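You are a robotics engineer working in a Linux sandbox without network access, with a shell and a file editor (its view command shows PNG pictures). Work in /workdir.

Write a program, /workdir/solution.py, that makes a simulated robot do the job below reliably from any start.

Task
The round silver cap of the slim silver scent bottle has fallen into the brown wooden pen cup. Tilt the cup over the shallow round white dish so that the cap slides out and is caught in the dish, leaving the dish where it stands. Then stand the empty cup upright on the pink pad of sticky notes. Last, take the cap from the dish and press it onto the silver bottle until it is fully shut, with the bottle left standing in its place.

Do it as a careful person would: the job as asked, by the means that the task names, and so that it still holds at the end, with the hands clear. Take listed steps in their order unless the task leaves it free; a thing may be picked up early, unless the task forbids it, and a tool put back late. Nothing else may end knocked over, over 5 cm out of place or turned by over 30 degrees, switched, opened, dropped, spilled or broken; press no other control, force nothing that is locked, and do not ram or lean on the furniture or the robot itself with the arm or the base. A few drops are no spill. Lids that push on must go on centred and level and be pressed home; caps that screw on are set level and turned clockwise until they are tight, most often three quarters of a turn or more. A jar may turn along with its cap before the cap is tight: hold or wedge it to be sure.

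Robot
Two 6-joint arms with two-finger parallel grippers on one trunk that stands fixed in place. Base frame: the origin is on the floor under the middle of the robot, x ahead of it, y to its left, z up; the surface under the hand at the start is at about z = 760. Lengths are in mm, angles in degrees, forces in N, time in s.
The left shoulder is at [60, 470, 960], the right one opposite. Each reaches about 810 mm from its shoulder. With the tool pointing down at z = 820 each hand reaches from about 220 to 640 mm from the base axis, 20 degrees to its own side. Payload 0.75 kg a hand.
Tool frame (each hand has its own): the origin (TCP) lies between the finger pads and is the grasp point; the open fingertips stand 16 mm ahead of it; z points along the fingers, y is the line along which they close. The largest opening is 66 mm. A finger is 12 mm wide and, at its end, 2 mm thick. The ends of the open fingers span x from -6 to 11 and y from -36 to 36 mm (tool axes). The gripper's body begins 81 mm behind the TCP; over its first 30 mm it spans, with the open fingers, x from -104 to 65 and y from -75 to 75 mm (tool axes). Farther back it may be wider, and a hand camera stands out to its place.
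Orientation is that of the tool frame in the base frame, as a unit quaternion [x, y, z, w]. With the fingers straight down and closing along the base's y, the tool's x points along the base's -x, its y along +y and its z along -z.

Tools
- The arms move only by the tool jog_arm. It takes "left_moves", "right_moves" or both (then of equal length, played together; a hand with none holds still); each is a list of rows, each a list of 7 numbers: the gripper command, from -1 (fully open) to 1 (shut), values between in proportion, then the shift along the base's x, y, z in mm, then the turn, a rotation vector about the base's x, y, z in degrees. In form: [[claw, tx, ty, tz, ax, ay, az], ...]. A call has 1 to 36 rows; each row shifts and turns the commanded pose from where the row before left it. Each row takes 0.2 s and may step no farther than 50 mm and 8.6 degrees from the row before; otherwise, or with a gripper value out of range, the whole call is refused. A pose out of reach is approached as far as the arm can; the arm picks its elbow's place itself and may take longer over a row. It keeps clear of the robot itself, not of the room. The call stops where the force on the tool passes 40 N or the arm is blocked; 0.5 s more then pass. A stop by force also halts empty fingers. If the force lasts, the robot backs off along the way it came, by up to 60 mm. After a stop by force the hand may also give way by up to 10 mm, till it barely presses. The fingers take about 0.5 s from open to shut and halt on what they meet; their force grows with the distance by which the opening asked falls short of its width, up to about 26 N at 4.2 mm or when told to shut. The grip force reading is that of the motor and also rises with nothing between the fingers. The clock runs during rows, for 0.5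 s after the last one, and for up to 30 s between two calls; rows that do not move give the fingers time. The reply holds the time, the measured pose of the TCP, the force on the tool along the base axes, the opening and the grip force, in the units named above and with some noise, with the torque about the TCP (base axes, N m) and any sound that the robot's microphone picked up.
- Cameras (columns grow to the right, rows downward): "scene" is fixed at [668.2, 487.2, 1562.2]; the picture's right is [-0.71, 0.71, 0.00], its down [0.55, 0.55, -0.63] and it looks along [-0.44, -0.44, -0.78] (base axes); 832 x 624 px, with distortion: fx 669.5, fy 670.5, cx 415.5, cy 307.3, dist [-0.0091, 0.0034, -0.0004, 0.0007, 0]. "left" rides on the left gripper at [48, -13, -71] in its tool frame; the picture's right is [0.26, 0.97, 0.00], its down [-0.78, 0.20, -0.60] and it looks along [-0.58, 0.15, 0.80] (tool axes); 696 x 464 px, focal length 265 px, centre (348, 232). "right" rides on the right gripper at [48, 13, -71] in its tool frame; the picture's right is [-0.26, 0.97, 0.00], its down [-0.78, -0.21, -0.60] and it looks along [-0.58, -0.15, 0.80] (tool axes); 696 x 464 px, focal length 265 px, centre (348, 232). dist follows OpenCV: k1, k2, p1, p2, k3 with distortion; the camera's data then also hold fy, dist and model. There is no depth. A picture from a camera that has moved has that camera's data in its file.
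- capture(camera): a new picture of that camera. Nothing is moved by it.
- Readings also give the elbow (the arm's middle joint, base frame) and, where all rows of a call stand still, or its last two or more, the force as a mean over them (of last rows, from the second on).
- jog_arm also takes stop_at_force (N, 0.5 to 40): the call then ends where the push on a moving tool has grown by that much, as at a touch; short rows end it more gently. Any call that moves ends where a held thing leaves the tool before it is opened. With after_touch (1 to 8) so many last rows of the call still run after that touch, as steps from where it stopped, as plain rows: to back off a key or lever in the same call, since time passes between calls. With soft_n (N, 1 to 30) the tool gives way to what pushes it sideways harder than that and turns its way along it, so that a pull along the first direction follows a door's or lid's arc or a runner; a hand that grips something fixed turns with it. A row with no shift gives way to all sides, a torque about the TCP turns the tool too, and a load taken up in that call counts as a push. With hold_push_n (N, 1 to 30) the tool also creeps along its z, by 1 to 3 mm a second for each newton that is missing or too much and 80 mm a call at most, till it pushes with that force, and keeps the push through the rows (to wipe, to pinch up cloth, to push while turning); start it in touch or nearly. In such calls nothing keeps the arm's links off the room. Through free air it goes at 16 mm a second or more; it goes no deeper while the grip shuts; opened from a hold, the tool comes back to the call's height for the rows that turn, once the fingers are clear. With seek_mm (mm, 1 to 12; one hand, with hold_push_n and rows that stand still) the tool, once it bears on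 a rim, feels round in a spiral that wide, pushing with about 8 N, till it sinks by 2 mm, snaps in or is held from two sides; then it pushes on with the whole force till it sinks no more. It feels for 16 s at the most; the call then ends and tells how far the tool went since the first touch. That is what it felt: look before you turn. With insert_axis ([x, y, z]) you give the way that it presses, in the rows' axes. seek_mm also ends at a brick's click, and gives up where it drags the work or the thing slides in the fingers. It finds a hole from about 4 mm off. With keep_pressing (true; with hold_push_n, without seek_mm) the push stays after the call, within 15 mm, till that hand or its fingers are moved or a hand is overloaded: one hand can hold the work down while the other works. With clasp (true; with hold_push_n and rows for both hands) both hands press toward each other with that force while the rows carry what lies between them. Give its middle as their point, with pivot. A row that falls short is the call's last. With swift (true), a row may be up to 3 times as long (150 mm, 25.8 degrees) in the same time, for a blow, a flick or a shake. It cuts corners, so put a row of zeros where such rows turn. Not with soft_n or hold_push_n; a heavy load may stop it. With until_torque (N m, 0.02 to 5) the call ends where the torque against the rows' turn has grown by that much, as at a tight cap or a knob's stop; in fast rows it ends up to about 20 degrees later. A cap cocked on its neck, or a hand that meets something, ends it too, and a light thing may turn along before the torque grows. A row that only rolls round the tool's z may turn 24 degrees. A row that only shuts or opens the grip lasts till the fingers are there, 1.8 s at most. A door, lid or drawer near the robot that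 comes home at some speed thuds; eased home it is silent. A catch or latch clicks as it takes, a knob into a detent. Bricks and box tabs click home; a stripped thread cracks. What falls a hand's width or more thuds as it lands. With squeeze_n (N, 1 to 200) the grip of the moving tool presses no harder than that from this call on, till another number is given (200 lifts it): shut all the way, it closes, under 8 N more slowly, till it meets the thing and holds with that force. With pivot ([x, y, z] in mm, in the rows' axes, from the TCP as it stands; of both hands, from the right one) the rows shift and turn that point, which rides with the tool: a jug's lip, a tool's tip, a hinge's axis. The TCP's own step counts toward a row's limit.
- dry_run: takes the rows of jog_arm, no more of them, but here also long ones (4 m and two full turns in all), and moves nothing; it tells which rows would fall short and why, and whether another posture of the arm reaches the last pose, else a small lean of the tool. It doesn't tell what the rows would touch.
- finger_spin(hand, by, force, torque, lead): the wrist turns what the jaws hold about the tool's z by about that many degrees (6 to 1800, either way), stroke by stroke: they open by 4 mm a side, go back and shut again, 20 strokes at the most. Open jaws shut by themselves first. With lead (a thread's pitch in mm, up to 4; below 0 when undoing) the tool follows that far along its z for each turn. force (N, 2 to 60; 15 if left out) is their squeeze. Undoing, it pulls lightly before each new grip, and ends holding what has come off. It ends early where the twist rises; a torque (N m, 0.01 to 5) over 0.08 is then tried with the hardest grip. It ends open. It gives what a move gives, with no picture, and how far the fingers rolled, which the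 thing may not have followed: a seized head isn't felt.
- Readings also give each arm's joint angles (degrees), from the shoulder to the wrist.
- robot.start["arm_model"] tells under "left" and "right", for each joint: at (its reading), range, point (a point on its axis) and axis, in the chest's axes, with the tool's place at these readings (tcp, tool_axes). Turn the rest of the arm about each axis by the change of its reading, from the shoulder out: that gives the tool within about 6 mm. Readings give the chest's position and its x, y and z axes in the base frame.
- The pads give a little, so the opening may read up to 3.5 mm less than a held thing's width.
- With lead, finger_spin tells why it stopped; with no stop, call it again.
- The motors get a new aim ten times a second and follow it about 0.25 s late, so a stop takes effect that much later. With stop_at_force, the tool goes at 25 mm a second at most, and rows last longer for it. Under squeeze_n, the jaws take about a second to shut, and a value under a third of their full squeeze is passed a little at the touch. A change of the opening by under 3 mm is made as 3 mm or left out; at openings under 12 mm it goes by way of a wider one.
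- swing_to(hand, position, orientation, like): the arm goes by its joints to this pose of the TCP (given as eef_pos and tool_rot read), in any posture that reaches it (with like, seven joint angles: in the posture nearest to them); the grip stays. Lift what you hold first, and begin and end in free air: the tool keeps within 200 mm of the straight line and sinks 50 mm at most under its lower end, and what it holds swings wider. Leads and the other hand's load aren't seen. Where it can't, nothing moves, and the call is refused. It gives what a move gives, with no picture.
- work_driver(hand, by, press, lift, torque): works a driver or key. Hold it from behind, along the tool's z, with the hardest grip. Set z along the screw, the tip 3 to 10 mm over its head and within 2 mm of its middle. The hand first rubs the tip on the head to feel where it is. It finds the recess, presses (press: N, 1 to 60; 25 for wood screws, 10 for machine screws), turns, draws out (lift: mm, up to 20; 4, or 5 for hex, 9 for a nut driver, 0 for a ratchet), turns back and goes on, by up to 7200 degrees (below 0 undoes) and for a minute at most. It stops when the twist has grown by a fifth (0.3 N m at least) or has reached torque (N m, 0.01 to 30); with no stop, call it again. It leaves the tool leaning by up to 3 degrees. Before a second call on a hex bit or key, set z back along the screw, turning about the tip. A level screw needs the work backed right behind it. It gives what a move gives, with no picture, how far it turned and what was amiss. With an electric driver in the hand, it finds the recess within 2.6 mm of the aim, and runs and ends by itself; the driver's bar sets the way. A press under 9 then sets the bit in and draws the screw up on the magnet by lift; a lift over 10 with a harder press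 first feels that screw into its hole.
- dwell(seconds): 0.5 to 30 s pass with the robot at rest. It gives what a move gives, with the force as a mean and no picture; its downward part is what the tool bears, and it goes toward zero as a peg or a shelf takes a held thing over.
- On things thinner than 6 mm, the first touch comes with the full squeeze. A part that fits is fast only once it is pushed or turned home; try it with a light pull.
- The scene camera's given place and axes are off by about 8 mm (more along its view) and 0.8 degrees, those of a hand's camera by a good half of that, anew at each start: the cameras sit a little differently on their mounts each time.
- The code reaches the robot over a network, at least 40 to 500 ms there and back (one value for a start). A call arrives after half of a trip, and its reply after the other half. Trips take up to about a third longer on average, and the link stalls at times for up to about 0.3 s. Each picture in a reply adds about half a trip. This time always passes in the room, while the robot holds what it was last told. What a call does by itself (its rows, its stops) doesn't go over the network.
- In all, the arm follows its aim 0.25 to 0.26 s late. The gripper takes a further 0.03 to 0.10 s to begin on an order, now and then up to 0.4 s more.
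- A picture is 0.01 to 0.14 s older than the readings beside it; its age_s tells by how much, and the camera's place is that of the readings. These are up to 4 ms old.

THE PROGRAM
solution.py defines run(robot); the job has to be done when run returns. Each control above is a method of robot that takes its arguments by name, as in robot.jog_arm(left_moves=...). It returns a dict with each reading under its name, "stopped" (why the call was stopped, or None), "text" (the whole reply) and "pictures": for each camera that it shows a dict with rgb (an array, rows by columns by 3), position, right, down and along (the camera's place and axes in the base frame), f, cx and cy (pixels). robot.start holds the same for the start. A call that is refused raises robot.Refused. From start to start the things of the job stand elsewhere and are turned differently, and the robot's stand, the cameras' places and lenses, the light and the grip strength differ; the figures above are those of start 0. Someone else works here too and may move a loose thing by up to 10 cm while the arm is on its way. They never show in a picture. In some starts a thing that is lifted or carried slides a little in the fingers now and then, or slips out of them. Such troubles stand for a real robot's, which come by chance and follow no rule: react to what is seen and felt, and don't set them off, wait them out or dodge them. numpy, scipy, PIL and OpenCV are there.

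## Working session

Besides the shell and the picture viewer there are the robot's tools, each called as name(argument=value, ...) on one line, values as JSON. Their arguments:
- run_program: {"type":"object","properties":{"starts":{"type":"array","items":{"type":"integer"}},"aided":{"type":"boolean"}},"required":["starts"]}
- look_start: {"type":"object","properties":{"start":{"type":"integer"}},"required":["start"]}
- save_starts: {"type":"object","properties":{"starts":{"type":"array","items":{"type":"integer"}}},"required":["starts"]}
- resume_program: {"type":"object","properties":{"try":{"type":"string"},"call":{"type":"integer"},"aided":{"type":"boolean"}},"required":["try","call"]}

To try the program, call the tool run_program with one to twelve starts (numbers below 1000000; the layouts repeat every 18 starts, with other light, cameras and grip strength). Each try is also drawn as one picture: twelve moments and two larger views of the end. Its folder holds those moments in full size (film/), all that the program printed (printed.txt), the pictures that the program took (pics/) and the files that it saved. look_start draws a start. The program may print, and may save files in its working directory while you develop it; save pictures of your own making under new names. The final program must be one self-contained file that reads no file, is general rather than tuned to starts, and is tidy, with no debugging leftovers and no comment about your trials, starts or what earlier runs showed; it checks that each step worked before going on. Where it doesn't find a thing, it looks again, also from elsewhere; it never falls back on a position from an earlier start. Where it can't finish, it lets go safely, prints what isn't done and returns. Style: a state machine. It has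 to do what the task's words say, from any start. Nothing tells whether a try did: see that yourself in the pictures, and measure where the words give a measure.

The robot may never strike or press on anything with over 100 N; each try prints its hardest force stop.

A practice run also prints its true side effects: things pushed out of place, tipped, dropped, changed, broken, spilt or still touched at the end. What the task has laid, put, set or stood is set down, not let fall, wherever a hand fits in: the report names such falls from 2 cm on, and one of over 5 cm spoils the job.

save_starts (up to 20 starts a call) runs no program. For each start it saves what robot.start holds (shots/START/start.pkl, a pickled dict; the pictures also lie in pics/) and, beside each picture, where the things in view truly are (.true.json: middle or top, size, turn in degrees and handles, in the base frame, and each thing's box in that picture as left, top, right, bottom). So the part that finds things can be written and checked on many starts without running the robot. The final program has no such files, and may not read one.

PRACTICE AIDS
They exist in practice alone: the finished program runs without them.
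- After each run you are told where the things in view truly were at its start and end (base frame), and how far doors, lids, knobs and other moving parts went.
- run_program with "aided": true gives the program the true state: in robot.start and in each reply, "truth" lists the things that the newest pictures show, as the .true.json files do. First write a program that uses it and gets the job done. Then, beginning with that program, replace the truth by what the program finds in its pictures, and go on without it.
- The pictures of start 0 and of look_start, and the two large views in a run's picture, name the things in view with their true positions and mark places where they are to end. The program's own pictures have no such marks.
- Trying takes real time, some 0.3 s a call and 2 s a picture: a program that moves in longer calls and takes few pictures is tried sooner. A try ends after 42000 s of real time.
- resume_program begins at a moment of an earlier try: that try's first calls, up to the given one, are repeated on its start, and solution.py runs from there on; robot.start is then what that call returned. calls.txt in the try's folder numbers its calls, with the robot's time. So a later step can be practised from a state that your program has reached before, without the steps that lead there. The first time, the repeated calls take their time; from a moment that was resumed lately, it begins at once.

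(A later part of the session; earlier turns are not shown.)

```bash
cd /workdir; cat src/c_vision.py src/d_arm.py
```

```text
# ---------------------------------------------------------------- fitting shapes to pictures

class View:
    """A picture, the pose of its camera, and the pixels that nothing known hides."""

    def __init__(self, picture, camera=None):
        if camera is None:
            axes = np.c_[picture["right"], picture["down"], picture["along"]]
            camera = pose(picture["position"], Rotation.from_matrix(axes).as_matrix())
        self.camera = camera
        self.focal = np.array([picture["f"], picture.get("fy", picture["f"])])
        self.centre = np.array([picture["cx"], picture["cy"]]) - 0.5
        self.distortion = picture.get("dist")
        self.fixed = self.distortion is not None
        self.image = cv2.GaussianBlur(np.asarray(picture["rgb"], np.float32), (0, 0), 0.8)
        self.free = np.zeros(self.image.shape[:2], np.uint8)
        self.free[3:-3, 3:-3] = 1
        dx, dy = (cv2.Sobel(self.image, cv2.CV_32F, *order) / 8 for order in ((1, 0), (0, 1)))
        self.tensor = np.dstack([(dx * dx - dy * dy).sum(2), 2 * (dx * dy).sum(2), (dx * dx + dy * dy).sum(2)])
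        self.grain = 3 * float(np.percentile(self.tensor[..., 2], 35)) + 2.0
        self.fields = {}

    def white(self):
        """The colour of the table, which fills most of the strip in front of the robot."""
        strip = block((280, 520), (-250, 450), (TABLE, TABLE))
        pixels = self.pixels(strip[self.depths(strip) > 40])
        columns, rows = pixels[self.shows(pixels)].round().astype(int).T
        return np.median(self.image[rows, columns] if len(rows) > 20 else self.image.reshape(-1, 3), 0) + 2

    def glitter(self):
        """Near 1 where the picture has fine detail, as on polished metal, and near 0 where it is smooth."""
        detail = np.log(self.image + 12)
        detail -= cv2.GaussianBlur(detail, (0, 0), 2.5)
        energy = sum(cv2.Sobel(detail, cv2.CV_32F, *order) ** 2 for order in ((1, 0), (0, 1))).sum(2)
        return cv2.GaussianBlur(energy / (energy + 20 * np.percentile(energy[self.free > 0], 25)), (0, 0), 1.0)

    @property
    def eye(self):
        return self.camera[:3, 3]

    def depths(self, points):
        return (points - self.eye) @ self.camera[:3, 2]

    def pixels(self, points):
        local = (np.asarray(points, float) - self.eye) @ self.camera[:3, :3]
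        flat = local[..., :2] / np.maximum(local[..., 2:], 2.0)
        if self.distortion is not None:
            k1, k2, p1, p2, k3 = self.distortion
            x, y = np.clip(flat[..., 0], -2, 2), np.clip(flat[..., 1], -2, 2)
            r2 = x * x + y * y
            gain = 1 + r2 * (k1 + r2 * (k2 + r2 * k3))
            flat = np.stack([x * gain + 2 * p1 * x * y + p2 * (r2 + 2 * x * x),
                             y * gain + p1 * (r2 + 2 * y * y) + 2 * p2 * x * y], -1)
        return self.centre + self.focal * flat

    def ray(self, pixel):
        return unit(self.camera[:3, :3] @ np.r_[(pixel - self.centre) / self.focal, 1])

    def at_height(self, pixel, height):
        ray = self.ray(pixel)
        return self.eye + ray * (height - self.eye[2]) / min(ray[2], -1e-3)

    def region(self, points):
        """The pixels within the convex hull of the points."""
        mask = np.zeros_like(self.free)
        corners = np.clip(self.pixels(points), -8000, 8000).round().astype(np.int32)
        return cv2.fillConvexPoly(mask, cv2.convexHull(corners), 1)

    def hide(self, points, margin=3):
        self.free[cv2.dilate(self.region(points), np.ones((2 * margin + 1,) * 2, np.uint8)) > 0] = 0
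        self.fields = {}

    def shows(self, pixels):
        rows, columns = self.free.shape
        column, row = pixels[:, 0].round().clip(0, columns - 1), pixels[:, 1].round().clip(0, rows - 1)
        return self.free[row.astype(int), column.astype(int)] > 0

    def field(self, blur):
        """Edge directions as doubled angles, near unit length on clear edges of any contrast."""
        if blur not in self.fields:
            energy = cv2.GaussianBlur(self.tensor[..., 2], (0, 0), 2.0)
            field = self.tensor[..., :2] / (0.5 * (self.tensor[..., 2] + energy) + self.grain)[..., None]
            field *= self.free[..., None]
            self.fields[blur] = cv2.GaussianBlur(field, (0, 0), blur) if blur else field
        return self.fields[blur]

    def outline(self, shape, frame):
        """The shape's edge points, their pixels, and their normals in the picture."""
        points, tangents = shape.outline(carry(inverse(frame), self.eye))
        points, tangents = carry(frame, points), tangents @ frame[:3, :3].T
        ahead = self.depths(points) > 15
        points, tangents = points[ahead], tangents[ahead]
        pixels = self.pixels(points)
        along = self.pixels(points + 0.2 * tangents) - pixels
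        along /= np.linalg.norm(along, axis=1)[:, None] + 1e-9
        return points, pixels, np.c_[along[:, 1], -along[:, 0]]

    def nearest_edges(self, pixels, normals, reach):
        """How far along each normal the most likely edge lies, and a weight for it."""
        offsets = np.arange(-reach - 1, reach + 1.01, 0.5)
        lines = pixels[:, None] + normals[:, None] * offsets[None, :, None]
        sideways = np.c_[-normals[:, 1], normals[:, 0]][:, None]
        profile = sum(cv2.remap(self.image, (lines + k * sideways).astype(np.float32), None, cv2.INTER_CUBIC,
                                borderMode=cv2.BORDER_REPLICATE) for k in (-1.3, 0, 1.3)) / 3
        slope = np.linalg.norm(profile[:, 2:] - profile[:, :-2], axis=2)
        before, here, after = slope[:, :-2], slope[:, 1:-1], slope[:, 2:]
        offsets = offsets[2:-2]
        merit = np.sqrt(here) * ((here > before) & (here >= after)) * np.exp(-1.1 * (offsets / reach) ** 2)
        best = np.arange(len(pixels)), merit.argmax(1)
        a, b, c = before[best], here[best], after[best]
        found = merit[best] > 0
        distance = offsets[best[1]] + found * 0.25 * (a - c) / np.minimum(a - 2 * b + c, -1e-6)
        return distance, found * b * b / (b * b + 4 * self.grain)

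    def agreement(self, shape, frame):
        """How well the picture's edges follow the outline (about 0 to 1), and the share in sight."""
        _, pixels, normals = self.outline(shape, frame)
        seen = self.shows(pixels)
        if seen.sum() < 12:
            return 0.0, 0.0
        sampled = cv2.remap(self.field(0), pixels[seen][None].astype(np.float32), None, cv2.INTER_LINEAR)[0]
        return float((sampled * doubled(normals[seen])).sum(1).mean()), float(seen.mean())


def doubled(normals):
    return np.c_[normals[:, 0] ** 2 - normals[:, 1] ** 2, 2 * normals[:, 0] * normals[:, 1]]


def sweep(view, shape, seeds, reach, keep, blur=1.5):
    """Slides each seed's outline over the picture by up to reach pixels; gives the best poses."""
    field = np.pad(view.field(blur), ((2 * reach,) * 2, (2 * reach,) * 2, (0, 0)))
    width = 2 * reach + 1
    peaks = []
    for seed in seeds:
        _, pixels, normals = view.outline(shape, seed)
        corners = pixels.round().astype(int) + reach
        inside = ((corners >= 0) & (corners + width <= field.shape[1::-1])).all(1)
        if inside.sum() < 12:
            continue
        stride = 1 + inside.sum() // 130
        corners, weights = corners[inside][::stride], doubled(normals[inside][::stride]).astype(np.float32)
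        total = np.zeros((width, width), np.float32)
        for (x, y), weight in zip(corners, weights):
            total += cv2.transform(field[y:y + width, x:x + width], weight[None])
        total *= stride / len(pixels)
        middle = carry(seed, shape.middle)
        for _ in range(2):
            _, score, _, spot = cv2.minMaxLoc(total)
            ray = view.ray(view.pixels(middle) + np.array(spot) - reach)
            peaks.append((score, shifted(seed, view.eye + ray * size(middle - view.eye) - middle)))
            cv2.circle(total, spot, 6, -1.0, -1)
    return [frame for _, frame in sorted(peaks, key=lambda peak: -peak[0])[:keep]]


class Prior:
    """Where a shape is expected, with the spreads of its place and of its lean. The place is that of
    the pivot, a point in the shape's frame, or else that of its middle."""

    def __init__(self, frame, place, tilt, pivot=None):
        self.frame, self.pivot = frame, pivot
        self.weights = np.diag(1 / np.r_[np.broadcast_to(place, 3), np.broadcast_to(tilt, 3)])

    def centre(self, shape, frame):
        return carry(frame, shape.middle if self.pivot is None else self.pivot)

    def misfit(self, shape, frame):
        """The weighted departure of a pose; a turn about the shape's own axis does not count."""
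        lean = turn_vector(align(self.frame[:3, 2], frame[:3, 2]))
        return self.weights @ np.r_[self.centre(shape, frame) - self.centre(shape, self.frame), lean]


def refine(views, shape, frame, prior, reaches=(5, 4, 3, 2, 2, 1.5)):
    """Moves a pose until the shape's outline lies on the edges of all views."""
    for reach in reaches:
        middle = prior.centre(shape, frame)
        rows, gaps, weights = [np.zeros((0, 6))], [[]], [[]]
        for view in views:
            points, pixels, normals = view.outline(shape, frame)
            seen = view.shows(pixels)
            if seen.sum() < 8:
                continue
            points, pixels, normals = points[seen], pixels[seen], normals[seen]
            gap, weight = view.nearest_edges(pixels, normals, reach)
            slope = np.stack([((view.pixels(points + step) - pixels) * normals).sum(1) * 10
                              for step in np.eye(3) / 10], 1)
            rows.append(np.c_[slope, np.radians(np.cross(points - middle, slope))])
            gaps.append(gap)
            weights.append(weight)
        rows, gaps, weights = np.vstack(rows), np.concatenate(gaps), np.concatenate(weights)
        spin = np.r_[0, 0, 0, frame[:3, 2]]
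        springs = prior.weights @ (np.eye(6) - np.outer(spin, spin))
        pull = springs.T @ prior.misfit(shape, frame)
        stiffness = springs.T @ springs + np.outer(spin, spin) * (0.03 if isinstance(shape, Prism) else 100)
        step = np.zeros(6)
        for scale in (1.0, 0.5, 0.3, 0.25):
            trust = weights / (1 + ((gaps - rows @ step) / (scale * reach)) ** 2) / (0.5 * reach) ** 2
            step = np.linalg.solve(rows.T @ (rows * trust[:, None]) + stiffness, rows.T @ (trust * gaps) - pull)
        frame = shifted(turned(frame, turn(step[3:]), middle), step[:3])
    return frame


# ---------------------------------------------------------------- the arms

class Setback(Exception):
    """A step did not go as planned."""


def block(xs, ys, zs, spacing=20.0):
    lines = [np.linspace(a, b, 1 + math.ceil(abs(b - a) / spacing)) for a, b in (xs, ys, zs)]
    return np.array(list(itertools.product(*lines)))


def straight(start, end, pace=15.0):
    """Poses along a straight move, without the first; pace is the mm from one to the next."""
    shift, spin = difference(start, end)
    count = max(1, math.ceil(max(size(shift), 4 * size(spin)) / pace))
    return [pose(start[:3, 3] + shift * k / count, turn(spin * k / count) @ start[:3, :3])
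            for k in range(1, count + 1)]


def blend(start, end, pace=2.5):
    """Postures along an even move of all joints, without the first."""
    count = max(1, math.ceil(np.abs((end - start) * [1, 1, 1, 0.4, 0.6, 0.4]).max() / pace))
    return [start + (end - start) * k / count for k in range(1, count + 1)]


class Chain:
    """An arm's geometry. A posture is: waist, shoulder, elbow, forearm roll, wrist, tool roll.
    The elbow stays well bent, because near full stretch its friction reads as a large force."""
    UPPER, FOREARM, HAND, CROOK = 305.94, 300.0, 200.0, 11.31
    LOW = np.array([-170, -99, 44, -168, -100, -168])
    HIGH = np.array([170, 65, 170, 168, 120, 168])

    def __init__(self, name):
        self.name, self.sign = name, -1 if name == "left" else 1
        self.shoulder = np.array([60.0, -470.0 * self.sign, 960.0])
        self.blocks = [block((-31, 31), (-68, 68), (-105, -72)), block((-104, -50), (-23, 23), (-125, -88), 12),
                       block((42, 65), (4 * self.sign, 26 * self.sign), (-90, -68)),
                       block((-25, 25), (-35, 35), (-225, -125), 25)]
        self.body = np.vstack(self.blocks)

    def links(self, posture):
        """The elbow, the wrist and the tool's pose."""
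        waist = about_z(self.sign * posture[0])
        forearm = waist @ about_y(posture[1] + posture[2])
        elbow = self.shoulder + waist @ about_y(posture[1] + self.CROOK)[:, 2] * self.UPPER
        wrist = elbow + forearm[:, 2] * self.FOREARM
        axes = forearm @ about_z(self.sign * posture[3]) @ about_y(posture[4]) @ about_z(self.sign * posture[5])
        return elbow, wrist, pose(wrist + axes[:, 2] * self.HAND, axes)

    def forward(self, posture):
        return self.links(posture)[2]

    def postures(self, frame, spare=0.0):
        """The postures that reach a pose with at least spare degrees left to every limit."""
        reach = frame[:3, 3] - frame[:3, 2] * self.HAND - self.shoulder
        cosine = (reach @ reach - self.UPPER ** 2 - self.FOREARM ** 2) / (2 * self.UPPER * self.FOREARM)
        if abs(cosine) > 1:
            return []
        bend = math.acos(cosine)
        upper = math.degrees(math.atan2(math.hypot(reach[0], reach[1]), reach[2])
                             - math.atan2(self.FOREARM * math.sin(bend), self.UPPER + self.FOREARM * cosine))
        waist, bend = heading_of(reach), math.degrees(bend)
        hand = (about_z(waist) @ about_y(upper + bend)).T @ frame[:3, :3]
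        wrist = math.degrees(math.acos(min(1.0, max(-1.0, hand[2, 2]))))
        roll, spin = heading_of(hand[:, 2]), heading_of((-hand[2, 0], hand[2, 1]))
        found = [np.array([self.sign * waist, upper - self.CROOK, bend + self.CROOK, self.sign * wrap(roll + flip),
                           wrist * side, self.sign * wrap(spin + flip)]) for flip, side in ((0, 1), (180, -1))]
        return [posture for posture in found if self.leeway(posture) >= spare]

    def leeway(self, posture):
        return min((posture - self.LOW).min(), (self.HIGH - posture).min())

    def posture(self, frame, near, spare=0.0):
        return min(self.postures(frame, spare), key=lambda found: np.abs(found - near).sum(), default=None)

    def trace(self, frames, start, spare=0.0):
        """The postures along a run of poses, or None where the arm cannot follow it smoothly."""
        path = [start]
        for frame in frames:
            posture = self.posture(frame, path[-1], spare)
            if posture is None or np.abs(posture - path[-1]).max() > 50:
                return None
            path.append(posture)
        return path[1:]

    def balls(self, posture):
        """Balls that cover the forearm and the hand, with some room to spare."""
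        elbow, wrist, tool = self.links(posture)
        hand = [((0, 0, -10), 50), ((0, 40, -80), 70), ((0, -40, -80), 70), ((-70, 0, -105), 60),
                ((50, 13 * self.sign, -80), 50), ((0, 0, -150), 70)]
        return [(carry(tool, place), radius) for place, radius in hand] + [(p, 70) for p in np.linspace(wrist, elbow, 5)]

    def radial(self, point):
        return heading_of(point - self.shoulder)


class Arm(Chain):
    """Moves an arm. Friction leaves each joint a dead band, so the commands lead the motion."""
    DEAD_BAND = np.array([0.2, 2.2, 0.6, 0.2, 0.4, 0.2])
    STRAIGHT_WRIST = 8.0

    def __init__(self, rig, name):
        super().__init__(name)
        self.rig, self.claw, self.lead = rig, -1.0, np.zeros(6)
        self.mount, self.load = np.eye(4), None

    def reading(self, name):
        return self.rig.readings[f"{self.name}_{name}"]

    @property
    def tool(self):
        return pose(self.reading("eef_pos"), Rotation.from_quat(self.reading("tool_rot")).as_matrix())

    @property
    def held(self):
        return self.tool @ self.load.frame

    @property
    def opening(self):
        return self.reading("gripper_width")

    @property
    def joints(self):
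        coarse = np.delete(np.array(self.reading("joint angles"), float), 2)
        fine = self.posture(self.tool, coarse, -30)
        return coarse if fine is None or np.abs(fine - coarse).max() > 4 else fine

    def parts(self):
        """Sets of points whose hulls cover the arm and what it holds."""
        elbow, wrist, tool = self.links(self.joints)
        cube = block(*[(-40, 40)] * 3, 80)
        limbs = [np.vstack([cube + a, cube + b]) for a, b in ((self.shoulder, elbow), (elbow, wrist))]
        hand = [*self.blocks, *Fingers(self.opening).wedges, *([self.load.points] if self.load else [])]
        return limbs + [carry(tool, points) for points in hand]

    def send(self, rows, **options):
        rows = [[float(value) for value in (self.claw, *row)] for row in rows]
        return self.rig.call("jog_arm", **{self.name + "_moves": rows}, **options)

    def drive(self, path, **options):
        """Runs through postures that lie close together. Gives the reason if it was stopped."""
        here = self.joints
        frames = [self.forward(here + self.lead)]
        for before, after in zip([here, *path], path):
            self.lead = np.clip(self.lead + 8 * (after - before), -self.DEAD_BAND / 2, self.DEAD_BAND / 2)
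            frames += straight(frames[-1], self.forward(after + self.lead), 30)
        rows = [np.concatenate(difference(a, b)) for a, b in zip(frames, frames[1:])]
        for first in range(0, len(rows), 36):
            stopped = self.send(rows[first:first + 36], **options)
            if stopped:
                return stopped
        return None

    def swing(self, posture):
        frame, lead = self.forward(posture), np.sign(posture - self.joints) * self.DEAD_BAND / 2
        stopped = self.rig.call("swing_to", hand=self.name, position=frame[:3, 3].tolist(),
                                orientation=Rotation.from_matrix(frame[:3, :3]).as_quat().tolist(),
                                like=np.insert(posture, 2, 0).tolist())
        self.lead = lead
        return stopped

    def run(self, path):
        """Follows a path of postures, and swings by the joints where the wrist is nearly straight."""
        bent = [self.is_bent(before, after) for before, after in zip([self.joints, *path], path)]
        first = 0
        while first < len(path):
            end = next((k for k in range(first, len(path)) if bent[k] != bent[first]), len(path))
            if bent[first]:
                stopped = self.drive(path[first:end])
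            else:
                end, stopped = self.swing_along(path, first, min(end, first + 10))
            if stopped:
                raise Setback(f"the {self.name} arm was stopped ({stopped})")
            if size(self.tool[:3, 3] - self.forward(path[end - 1])[:3, 3]) > 45:
                raise Setback(f"the {self.name} arm fell short of its aim")
            first = end

    def swing_along(self, path, first, end):
        """Swings to the posture before end, or to one near it if that is refused."""
        for other in (end, end + 2, end + 4, end - 2, end + 7):
            if first < other <= len(path):
                with contextlib.suppress(Setback):
                    return other, self.swing(path[other - 1])
        return end, self.drive(path[first:end])

    def is_bent(self, before, after):
        return before[4] * after[4] > 0 and min(abs(before[4]), abs(after[4])) > self.STRAIGHT_WRIST

    def line(self, frame, pace=15.0):
        path = self.trace(straight(self.tool, frame, pace), self.joints, -4)
        if path is None:
            raise Setback(f"the {self.name} arm cannot make a straight move")
        return path

    def move(self, frame, pace=15.0, within=None):
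        """Goes straight to a pose; with within, it then corrects until it is that near."""
        stopped = self.drive(self.line(frame, pace))
        if stopped:
            raise Setback(f"the {self.name} arm was stopped ({stopped})")
        if within:
            self.settle(frame, within)

    def settle(self, frame, within):
        for _ in range(8):
            shift, spin = difference(self.tool, frame)
            if size(shift) < within and size(spin) < 1.2 + within / 2:
                return
            self.nudge(0.85 * shift, 0.85 * spin)

    def nudge(self, shift, spin, reluctance=None, **options):
        """A small step that puts place before turn, and spares the sticky shoulder if it can."""
        here, lead = self.joints, self.lead
        start, weights = self.forward(here), np.array([1, 1, 1, 0.7, 0.7, 0.7])
        slopes = np.array([np.concatenate(difference(start, self.forward(here + step))) * 100 * weights
                           for step in np.eye(6) / 100]).T
        for damping in (reluctance or 0.05, 1e4):
            step = np.linalg.solve(slopes.T @ slopes + np.diag([0.05, damping, 0.05, 0.05, 0.05, 0.05]),
                                   slopes.T @ (np.r_[shift, spin] * weights))
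            if abs(step[1]) > 0.3:
                break
        if self.drive([here + step], **options):
            raise Setback(f"the {self.name} arm was stopped in a small step")
        lost = step + self.lead - lead - (self.joints - here)
        self.lead = np.clip(lead + lost, -self.DEAD_BAND / 2, self.DEAD_BAND / 2)

    def creep(self, shift):
        """A small shift of the command as it stands, with no lead."""
        if self.send([np.r_[shift, 0, 0, 0]]):
            raise Setback(f"the {self.name} arm was stopped in a small step")

    def grip(self, opening, **options):
        self.claw = 1 - opening / 33
        self.send([np.zeros(6)] * 3, **options)

    def look(self):
        view = View(self.rig.picture(self.name))
        tool = self.tool
        view.camera = tool @ self.mount @ inverse(tool) @ view.camera
        for wedge in Fingers(self.opening).wedges:
            view.hide(carry(tool, wedge))
        return view

    def calibrate(self):
        """Finds how the camera sits on its mount from where it shows the fingers."""
        view, tool, fingers = View(self.rig.picture(self.name)), self.tool, Fingers(self.opening)
        seeds = [shifted(tool, depth * unit(tool[:3, 3] - view.eye)) for depth in range(-9, 10, 3)]
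        fits = [refine([view], fingers, seed, Prior(tool, 5, 0.5)) for seed in sweep(view, fingers, seeds, 35, 3)]
        best = max(fits, key=lambda fit: view.agreement(fingers, fit)[0])
        self.mount = inverse(best) @ tool
        note("mount", view.agreement(fingers, best)[0], self.mount[:3, 3])


class Rig:
    """The robot and its latest readings."""

    def __init__(self, robot):
        self.robot, self.readings, self.sounds = robot, robot.start, []
        self.arms = [Arm(self, "left"), Arm(self, "right")]

    def other(self, arm):
        return self.arms[arm is self.arms[0]]

    def ask(self, control, **arguments):
        try:
            reply = getattr(self.robot, control)(**arguments)
        except self.robot.Refused as refusal:
            raise Setback(f"{control} was refused ({refusal})") from refusal
        self.sounds += re.findall(r"heard: *(.*)", reply["text"])
        return reply

    def call(self, control, **arguments):
        """Moves the robot. Gives the reason if it was stopped."""
        self.readings = self.ask(control, **arguments)
        return self.readings["stopped"]

    def heard(self, sound):
        return any(sound in each for each in self.sounds)

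    def picture(self, camera):
        return self.ask("capture", camera=camera)["pictures"][camera]
```

```bash
cd /workdir; cat src/e_room.py src/f_plans.py
```

```text
# ---------------------------------------------------------------- keeping clear

def finger_corners(opening):
    """Sets of points on both fingers in the tool's frame, each with the room that it needs."""
    depths = np.array([16, 8, 0, -8, -16, -27, -38, -50, -70])
    sides = np.interp(depths, [-70, -25, 16], [-28, -17, -3]), np.interp(depths, [-70, -15, 16], [28, 14.5, 8.5])
    faces = np.interp(depths, [-70, -25, -10], [6, 4, 0]), np.interp(depths, [-50, -15, 16], [30, 15.5, 2.5])
    points = np.vstack([np.c_[x, sign * (opening / 2 + y), depths] for x in sides for y in faces for sign in (1, -1)])
    needs = np.interp(points[:, 2], [-50, -15, 16], [8, 4, 1])
    return [(points[needs == need], need) for need in np.unique(needs)]


class Load:
    """A held thing, its pose in the tool's frame, and how well that fitted the last picture."""

    def __init__(self, shape, frame, fit=math.inf):
        self.shape, self.frame, self.fit = shape, frame, fit
        rings = np.linspace(0, shape.height, 2 + int(shape.height / 20))
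        radii = np.interp(rings, shape.profile[:, 1], shape.profile[:, 0])
        self.points = carry(frame, np.vstack([shape.hull] + [ring_points(r, z, 12)[0] for r, z in zip(radii, rings)]))


class Room:
    """What a hand has to keep clear of: the table, the robot's own deck, the things of the job,
    the unknown clutter that may stand farther off than back, and balls that cover the other arm."""
    DECK_EDGE, DECK_TOP = 195.0, 835.0
    LOW_CLUTTER, TALL_CLUTTER = 12.0, 130.0

    def __init__(self, things, back, balls=()):
        self.things = {shape: inverse(frame) for shape, frame in things.items()}
        self.back, self.balls = back, balls

    def gaps(self, points, skip=()):
        """How near the points come to each obstacle."""
        x, z = points[..., 0], points[..., 2]
        found = {"table": z - TABLE, "deck": np.maximum(x - self.DECK_EDGE, z - self.DECK_TOP),
                 "clutter": np.maximum(self.back - x, z - TABLE - self.TALL_CLUTTER)}
        found |= {shape: shape.distance(carry(into, points)) for shape, into in self.things.items() if shape not in skip}
        if self.balls:
            found["arm"] = np.array([np.linalg.norm(points - middle, axis=-1) - radius for middle, radius in self.balls])
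        return {obstacle: float(gaps.min()) for obstacle, gaps in found.items()}

    def margins(self, arm, path, opening=66.0, load=None, touching=()):
        """The room to spare from each obstacle along a path; fingers and load may meet the things in touching."""
        links = [arm.links(posture) for posture in path]
        tools = np.array([tool for _, _, tool in links])

        def placed(points):
            return points @ tools[:, :3, :3].transpose(0, 2, 1) + tools[:, None, :3, 3]

        parts = [(np.array([np.linspace(wrist, elbow, 8) for elbow, wrist, _ in links]), 45, ())]
        parts += [(placed(points), need, touching) for points, need in finger_corners(opening)]
        parts += [(placed(load.points), 0, touching)] if load else []
        spare = {obstacle: gap - (self.LOW_CLUTTER if obstacle == "table" else 8)
                 for obstacle, gap in self.gaps(placed(arm.body)).items()}
        for points, need, skip in parts:
            for obstacle, gap in self.gaps(points, skip).items():
                spare[obstacle] = min(spare[obstacle], gap - need)
        return spare

    def clearance(self, *arguments, **options):
        return min(self.margins(*arguments, **options).values())


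def raised(arm, posture, lift):
    """A posture with the tool higher up, drawn in towards the shoulder as far as need be."""
    frame = arm.forward(posture)
    inward = unit((arm.shoulder - arm.links(posture)[1]) * [1, 1, 0])
    for draw in (0, 20, 50):
        found = arm.posture(shifted(frame, UP * lift + inward * draw), posture)
        if found is not None:
            return found
    return posture - [0, lift / 8, 0, 0, 0, 0]


def route(arm, room, start, goal, opening=66.0, load=None, steepest=180.0):
    """A path through free air, over whatever is in the way, or None. It comes
    close to an obstacle only if its ends do, and leans the load by steepest at most."""
    ends = room.margins(arm, [start, goal], opening, load)
    best, best_merit = None, -math.inf
    for first, last in ((0, 0), (40, 0), (0, 40), (40, 40), (100, 0), (0, 100), (100, 40), (40, 100), (100, 100),
                        (170, 100), (100, 170), (170, 170)):
        corners = [start, *[raised(arm, p, lift) for p, lift in ((start, first), (goal, last)) if lift], goal]
        path = [posture for a, b in zip(corners, corners[1:]) for posture in blend(a, b)]
        leans = [angle_between((arm.forward(p) @ load.frame)[:3, 2], UP) for p in path] if load else [0]
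        spare = room.margins(arm, path, opening, load)
        if max(leans) > max(steepest, leans[0] + 3) or any(spare[each] < min(ends[each] - 2, 6) for each in ends):
            continue
        midway = room.margins(arm, path[3:-3], opening, load) if len(path) > 6 else ends
        lack = (sum(max(0.0, min(ends[each] - 2, 35) - spare[each]) for each in ends)
                + sum(max(0.0, 35 - gap) for gap in midway.values()) * (len(path) > 6))
        if -lack - 0.15 * len(path) > best_merit:
            best, best_merit = path, -lack - 0.15 * len(path)
            if lack < 1:
                break
    return best


# ---------------------------------------------------------------- plans

POURING_TILTS = (50, 70, 90, 100, 110, 120, 130, 138, 146, 153)
CAP_HOLDS = {0: 4, 12: 1, 25: 0, 37: 1, 47: 3, 55: 6}
HOOKING_LEAN, SLANT = 17.0, 0.4
BERTH = 10.0


class Move:
    """A straight approach that an arm can make: its postures, its first and last pose, and its merit."""

    def __init__(self, arm, path, spare, berth):
        self.arm, self.path, self.spare = arm, path, spare
        self.start, self.end = arm.forward(path[0]), arm.forward(path[-1])
        leeway = min(arm.leeway(posture) for posture in path)
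        wrist = min(abs(posture[4]) for posture in path)
        stretch = max(0.0, *(66 - posture[2] for posture in path))
        twist = abs(path[-1][3]) + abs(path[-1][5])
        self.merit = (min(spare, 8) + 0.6 * min(berth, 30) - 18
                      + 0.3 * min(leeway, 30) + 0.5 * min(wrist, 25) - 0.3 * stretch - 0.01 * twist)


def feasible(arm, room, frames, opening, load=None, touching=(), least=0.0):
    """The better way for an arm to run through the poses with room to spare, or None.
    Things that topple get a wider berth."""
    if not arm.postures(frames[-1], 8):
        return None
    moves, margins = [], None
    for start in arm.postures(frames[0], 6):
        path = arm.trace(frames[1:], start, 6)
        if path is not None and min(abs(posture[4]) for posture in [start, *path]) > arm.STRAIGHT_WRIST + 2:
            margins = margins or room.margins(arm, [start, *path], opening, load, touching)
            berth = min(margins.get(shape, 30) if shape not in touching else 30 for shape in (CUP, BOTTLE, CAPPED))
            if min(margins.values()) < least or berth < BERTH:
                return None
            moves.append(Move(arm, [start, *path], min(margins.values()), berth))
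    return best_of(moves)


def best_of(plans):
    return max((plan for plan in plans if plan), key=lambda plan: plan.merit, default=None)


def cup_approach(grasp, axis=UP):
    inward = unit(grasp[:3, 2] - axis * (grasp[:3, 2] @ axis))
    return [shifted(grasp, axis * rise - inward * back) for back, rise in ((92, 20), (55, 7), (25, 2), (0, 0))]


def cup_grasps(arm, room, cup):
    """Grasps from the side, low down where the cup is slim, with the fingers on two of its corners."""
    for side, skew, (pitch, height) in itertools.product(range(6), (0, -5, 5), ((36, 30), (33, 34), (40, 32))):
        axes = aim(60 * side + skew, pitch)
        grasp = cup @ pose(UP * height - axes @ [3, 0, 4], axes)
        if grasp[2, 2] > -0.5:
            continue
        move = feasible(arm, room, cup_approach(grasp, cup[:3, 2]), 66, touching=[CUP])
        if move and arm.trace([shifted(grasp, UP * 20)], move.path[-1], 6):
            move.merit -= 0.5 * abs(skew) + 0.2 * abs(pitch - 35)
            yield move


def stood(load, foot, heading, lean):
    """The tool's pose, of the given heading, at which the held cup stands on a foot, leaning away from the hand."""
    axes = align(load.frame[:3, 2], foot[:3, 2])
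    axes = turn(foot[:3, 2] * wrap(heading - heading_of(axes[:, 2]))) @ axes
    axes = turn(about_z(heading)[:, 1] * lean) @ axes
    return pose(foot[:3, 3] + UP * 0.3 * abs(lean) - axes @ load.frame[:3, 3], axes)


def pad_top(pad):
    return shifted(pad, pad[:3, 2] * PAD.height)


def cup_stand(arm, room, load, foot):
    """How to set the held cup down and draw the hand away. If it has turned in the fingers so far
    that the hand would meet the table, it is set down with a small lean, from which it rights itself."""
    for lean in (0, 5, 10, 15):
        moves = []
        for heading in arm.radial(foot[:3, 3]) + np.arange(-75, 76, 15):
            down = stood(load, foot, heading, lean)
            frames = [shifted(down, about_z(heading) @ (-back, 0, rise)) for back, rise in ((55, 32), (0, 20), (0, 1))]
            move = feasible(arm, room, frames, 54, load, touching=[PAD], least=-1.0)
            away = move and arm.trace(cup_approach(down)[::-1], move.path[-1], 6)
            if away and room.clearance(arm, away) > -2 and min(abs(step[4]) for step in away) > arm.STRAIGHT_WRIST:
                move.heading, move.lean = heading, lean
                moves.append(move)
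        if moves:
            return best_of(moves)
    return None


def tipped(load, heading, pitch, side, tilt):
    """The tool's axes at which the held cup leans by tilt, rolled over to the given side."""
    axis = load.frame[:3, 2]
    lowest = min(pitch, 178 - tilt - math.degrees(math.asin(-axis[2])))
    down = math.radians(lowest)
    cosine = (math.cos(math.radians(tilt)) + axis[2] * math.sin(down)) / (math.hypot(*axis[:2]) * math.cos(down))
    return aim(heading, lowest, side * math.degrees(math.acos(np.clip(cosine, -1, 1))) - heading_of(-axis))


def cup_pour(arm, room, load, dish):
    """A roll of the cup through POURING_TILTS, with its lip low over the dish and aimed at its middle."""
    mouth = carry(load.frame, UP * CUP.height)
    moves = []
    radial = arm.radial(dish[:3, 3])
    for heading, pitch, side in itertools.product(radial + np.arange(-60, 61, 15), (0, 11, 22), (1, -1)):
        frames, heights = [], []
        for tilt in POURING_TILTS:
            axes = tipped(load, heading, pitch, side, tilt)
            axis = axes @ load.frame[:3, 2]
            lip = axes @ mouth + unit(axis * axis[2] - UP) * 25
            height = np.interp(tilt, [50, 90, 110], [150, 65, 42])
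            frame = pose(dish[:3, 3] - unit(axis * [1, 1, 0]) * 28 + UP * height - lip, axes)
            points = carry(frame, np.vstack([arm.body, load.points]))
            for _ in range(3):
                rise = max(0.0, 12 - min(room.gaps(points, [BOTTLE]).values()))
                frame, points, height = shifted(frame, UP * rise), points + UP * rise, height + rise
            frames.append(frame)
            heights.append(height)
        move = feasible(arm, room, frames, 54, load, least=-1.0)
        if move:
            move.merit -= 0.3 * heights[-5] + heights[-2]
            moves.append(move)
    return best_of(moves)


def overlook(arm, room, place):
    """A pose from which the hand's camera looks down on a place, past the fingers."""
    moves = []
    for swing, pitch in itertools.product((0, -25, 25), (85, 72, 58, 45)):
        axes = aim(arm.radial(place) + swing, pitch)
        move = feasible(arm, room, [pose(place + UP * 20 - axes @ [-32, 0, 70], axes)], 66, least=5)
        if move:
            move.merit += 0.15 * pitch
            moves.append(move)
    return best_of(moves)


def lookout(arm, room, place):
    """A pose, higher than any of the things, from which the hand's camera sees the table round a place."""
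    radial = arm.radial(place)
    frames = (pose(place + about_z(radial) @ [-back, 0, 200], aim(radial, 80)) for back in (170, 220, 270))
    return next(filter(None, (feasible(arm, room, [frame], 66, least=5) for frame in frames)), None)


def cap_hold(heading, pitch, roll, depth=8.0):
    """The tool's pose in the frame of the cap that it holds."""
    axes = aim(heading, pitch, roll)
    return pose(UP * 24 - axes @ [3, 0, depth], axes)


def cap_approach(grasp):
    return [shifted(grasp, -grasp[:3, 2] * back) for back in (60, 35, 18, 8, 0)]


def cap_grasps(arm, room, cap, pitch, roll, least=-0.5):
    """Grasps from which the upright cap would be held at this pitch and roll of the tool."""
    for heading in range(0, 360, 10):
        if (cap @ cap_hold(heading, pitch, roll))[2, 2] > -0.55:
            continue
        for opening, depth, cost in ((42, 8, 0), (35, 8, 2), (35, 11, 5)):
            grasp = cap @ cap_hold(heading, pitch, roll, depth)
            move = feasible(arm, room, cap_approach(grasp), opening, least=least)
            if move:
                move.opening = opening
                move.merit -= cost + 12 * abs(grasp[2, 1])
                yield move
                break


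def on_bottle(load, bottle, heading, height, lean=0.0):
    """The tool's pose, of the given heading, at which the held cap's foot is at a height over the bottle's neck
    and the cap leans away from the hand. A leaning cap comes down aslant, so that its rim hooks over the neck."""
    axes = align(load.frame[:3, 2], bottle[:3, 2])
    axes = turn(bottle[:3, 2] * wrap(heading - heading_of(axes[:, 1]) + 90)) @ axes
    ahead, left, _ = about_z(heading).T
    axes = turn(left * lean) @ axes
    foot = carry(bottle, UP * (NECK + height)) + (ahead + 0.25 * left) * SLANT * height * lean / HOOKING_LEAN
    return pose(foot - axes @ load.frame[:3, 3], axes)


def cap_descent(arm, load, bottle, heading):
    """Poses from beside the bottle, where the camera sees it past the cap, to over its nozzle."""
    over = on_bottle(load, bottle, heading, 24, HOOKING_LEAN)
    beside = pose(carry(bottle, UP * 95) - over[:3, :3] @ [15, 30 * arm.sign, 85], over[:3, :3])
    nearer = shifted(over, (beside - over)[:3, 3] * [0.45, 0.45, 0])
    return [beside, nearer, over]


def cap_fitting(arm, room, load, bottle):
    """How to hook the held cap over the bottle's neck, level it and draw the hand away."""
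    if load.frame[0, 2] > -0.35 or load.frame[2, 2] > 0.25:
        return None
    moves = []
    for heading in arm.radial(bottle[:3, 3]) + np.arange(0, 360, 12):
        frames = cap_descent(arm, load, bottle, heading)
        frames += [on_bottle(load, bottle, heading, -8, lean) for lean in (HOOKING_LEAN, 8, 0)]
        move = feasible(arm, room, frames, 40, touching=[BOTTLE], least=3)
        away = move and arm.trace(cap_approach(move.end)[::-1], move.path[-1], 4)
        if away and room.clearance(arm, away, touching=[BOTTLE]) > 0:
            move.heading = heading
            moves.append(move)
    return best_of(moves)


def cap_holds(arm, room, bottle):
    """The pitches at which an arm could hold the cap and put it on the bottle, with their merits."""
    fittings = {pitch: cap_fitting(arm, room, Load(CAP, inverse(cap_hold(0, pitch, 0))), bottle) for pitch in CAP_HOLDS}
    return {pitch: fitting.merit - CAP_HOLDS[pitch] for pitch, fitting in fittings.items() if fitting}


def cap_plan(arm, room, cap, holds):
    """The best grasp of the cap in one of the holds."""
    plans = []
    for pitch, merit in holds.items():
        grasp = best_of(cap_grasps(arm, room, cap, pitch, 0))
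        if grasp:
            grasp.merit += merit
            plans.append(grasp)
    return best_of(plans)


def laid(load, dish, heading, dip):
    """The steepest pose of the tool at which the held cap lies in the middle of the dish, along a heading."""
    axis = aim(heading, dip)[:, 2]
    axes = align(load.frame[:3, 2], axis)
    axes = align(np.cross(axis, axes[:, 2]), np.cross(axis, -UP)) @ axes @ load.frame[:3, :3]
    return resting(pose(dish[:3, 3] - axes @ CAP.middle, axes), dish) @ inverse(load.frame)


def handiness(arms, room, dish, bottle):
    """How well a cap that lies in the middle of the dish can be taken to the bottle, by its heading."""
    holds = {arm: cap_holds(arm, room, bottle) for arm in arms}
    headings, merits = range(0, 360, 15), []
    for heading in headings:
        axes = aim(heading, 0)
        cap = resting(pose(dish[:3, 3] - axes @ CAP.middle, axes), dish)
        plan = best_of(cap_plan(arm, room, cap, holds[arm]) for arm in arms)
        merits.append(plan.merit if plan else -60)
    smooth = (np.roll(merits, 1) + merits + np.roll(merits, -1)) / 3
    return {heading: merit for heading, merit, own in zip(headings, smooth, merits) if own > -60}


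def cap_laying(arm, room, load, dish, handy):
    """How to lay the held cap down in the dish along one of the handy headings."""
    moves = []
    for heading, dip in itertools.product(handy, (0, 15, 30, -15, -30)):
        down = laid(load, dish, heading, dip)
        move = feasible(arm, room, [shifted(down, UP * rise) for rise in (45, 20, 1)], 36, least=-0.5)
        if move and arm.trace(cap_approach(down)[::-1], move.path[-1], 4):
            move.heading, move.dip = heading, dip
            move.merit += handy[heading] - 0.3 * abs(dip)
            moves.append(move)
    return best_of(moves)


def cap_turning(arm, room, cap, dish, handy, least):
    """The best grasp of a cap that lies awkwardly, from which it can be laid down better."""
    plans = []
    for pitch, roll in itertools.product((0, 25, -25, 50, -45, -60), (0, 180)):
        grasp = best_of(cap_grasps(arm, room, cap, pitch, roll, least))
        laying = grasp and cap_laying(arm, room, Load(CAP, inverse(grasp.end) @ cap), dish, handy)
        if laying:
            grasp.merit += laying.merit
            plans.append(grasp)
    return best_of(plans)


def watch_post(arm, room, bottle, across):
    """A pose from which the free hand's camera sees the bottle, looking across the given heading."""
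    moves = []
    for swing, pitch, distance in itertools.product(range(-45, 46, 15), (40, 48, 56), (165, 195, 235)):
        axes = aim(arm.radial(bottle[:3, 3]) + swing, pitch)
        sight = axes @ unit(np.array([-0.5, -0.15 * arm.sign, 0.85]))
        frame = pose(carry(bottle, UP * NECK) - sight * distance - axes @ [48, 13 * arm.sign, -71], axes)
        apart = abs(wrap(heading_of(sight) - across))
        move = 50 < apart < 135 and feasible(arm, room, [frame], 66, least=5)
        if move:
            move.merit -= 0.2 * distance + 0.2 * abs(apart - 95) + 0.5 * pitch
            moves.append(move)
    return best_of(moves)


def over_cap(bottle, axes, height):
    """The tool's pose at which the shut fingertips are at a height over the middle of the cap on the bottle."""
    return pose(carry(bottle, UP * (CAPPED.height + height)) - axes @ [4.5, 0, 16], axes)


def cap_press(arm, room, bottle):
    """How to come down on the cap with the shut fingertips, as steeply as the arm can."""
    moves = []
    for pitch in (86, 78, 70, 62, 54):
        axes = aim(arm.radial(bottle[:3, 3]), pitch)
        frames = [over_cap(bottle, axes, height) for height in (40, 20, 0, -30)]
        move = feasible(arm, room, frames, 0, touching=[CAPPED], least=3)
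        if move:
            move.merit += 0.3 * pitch
            moves.append(move)
    return best_of(moves)
```

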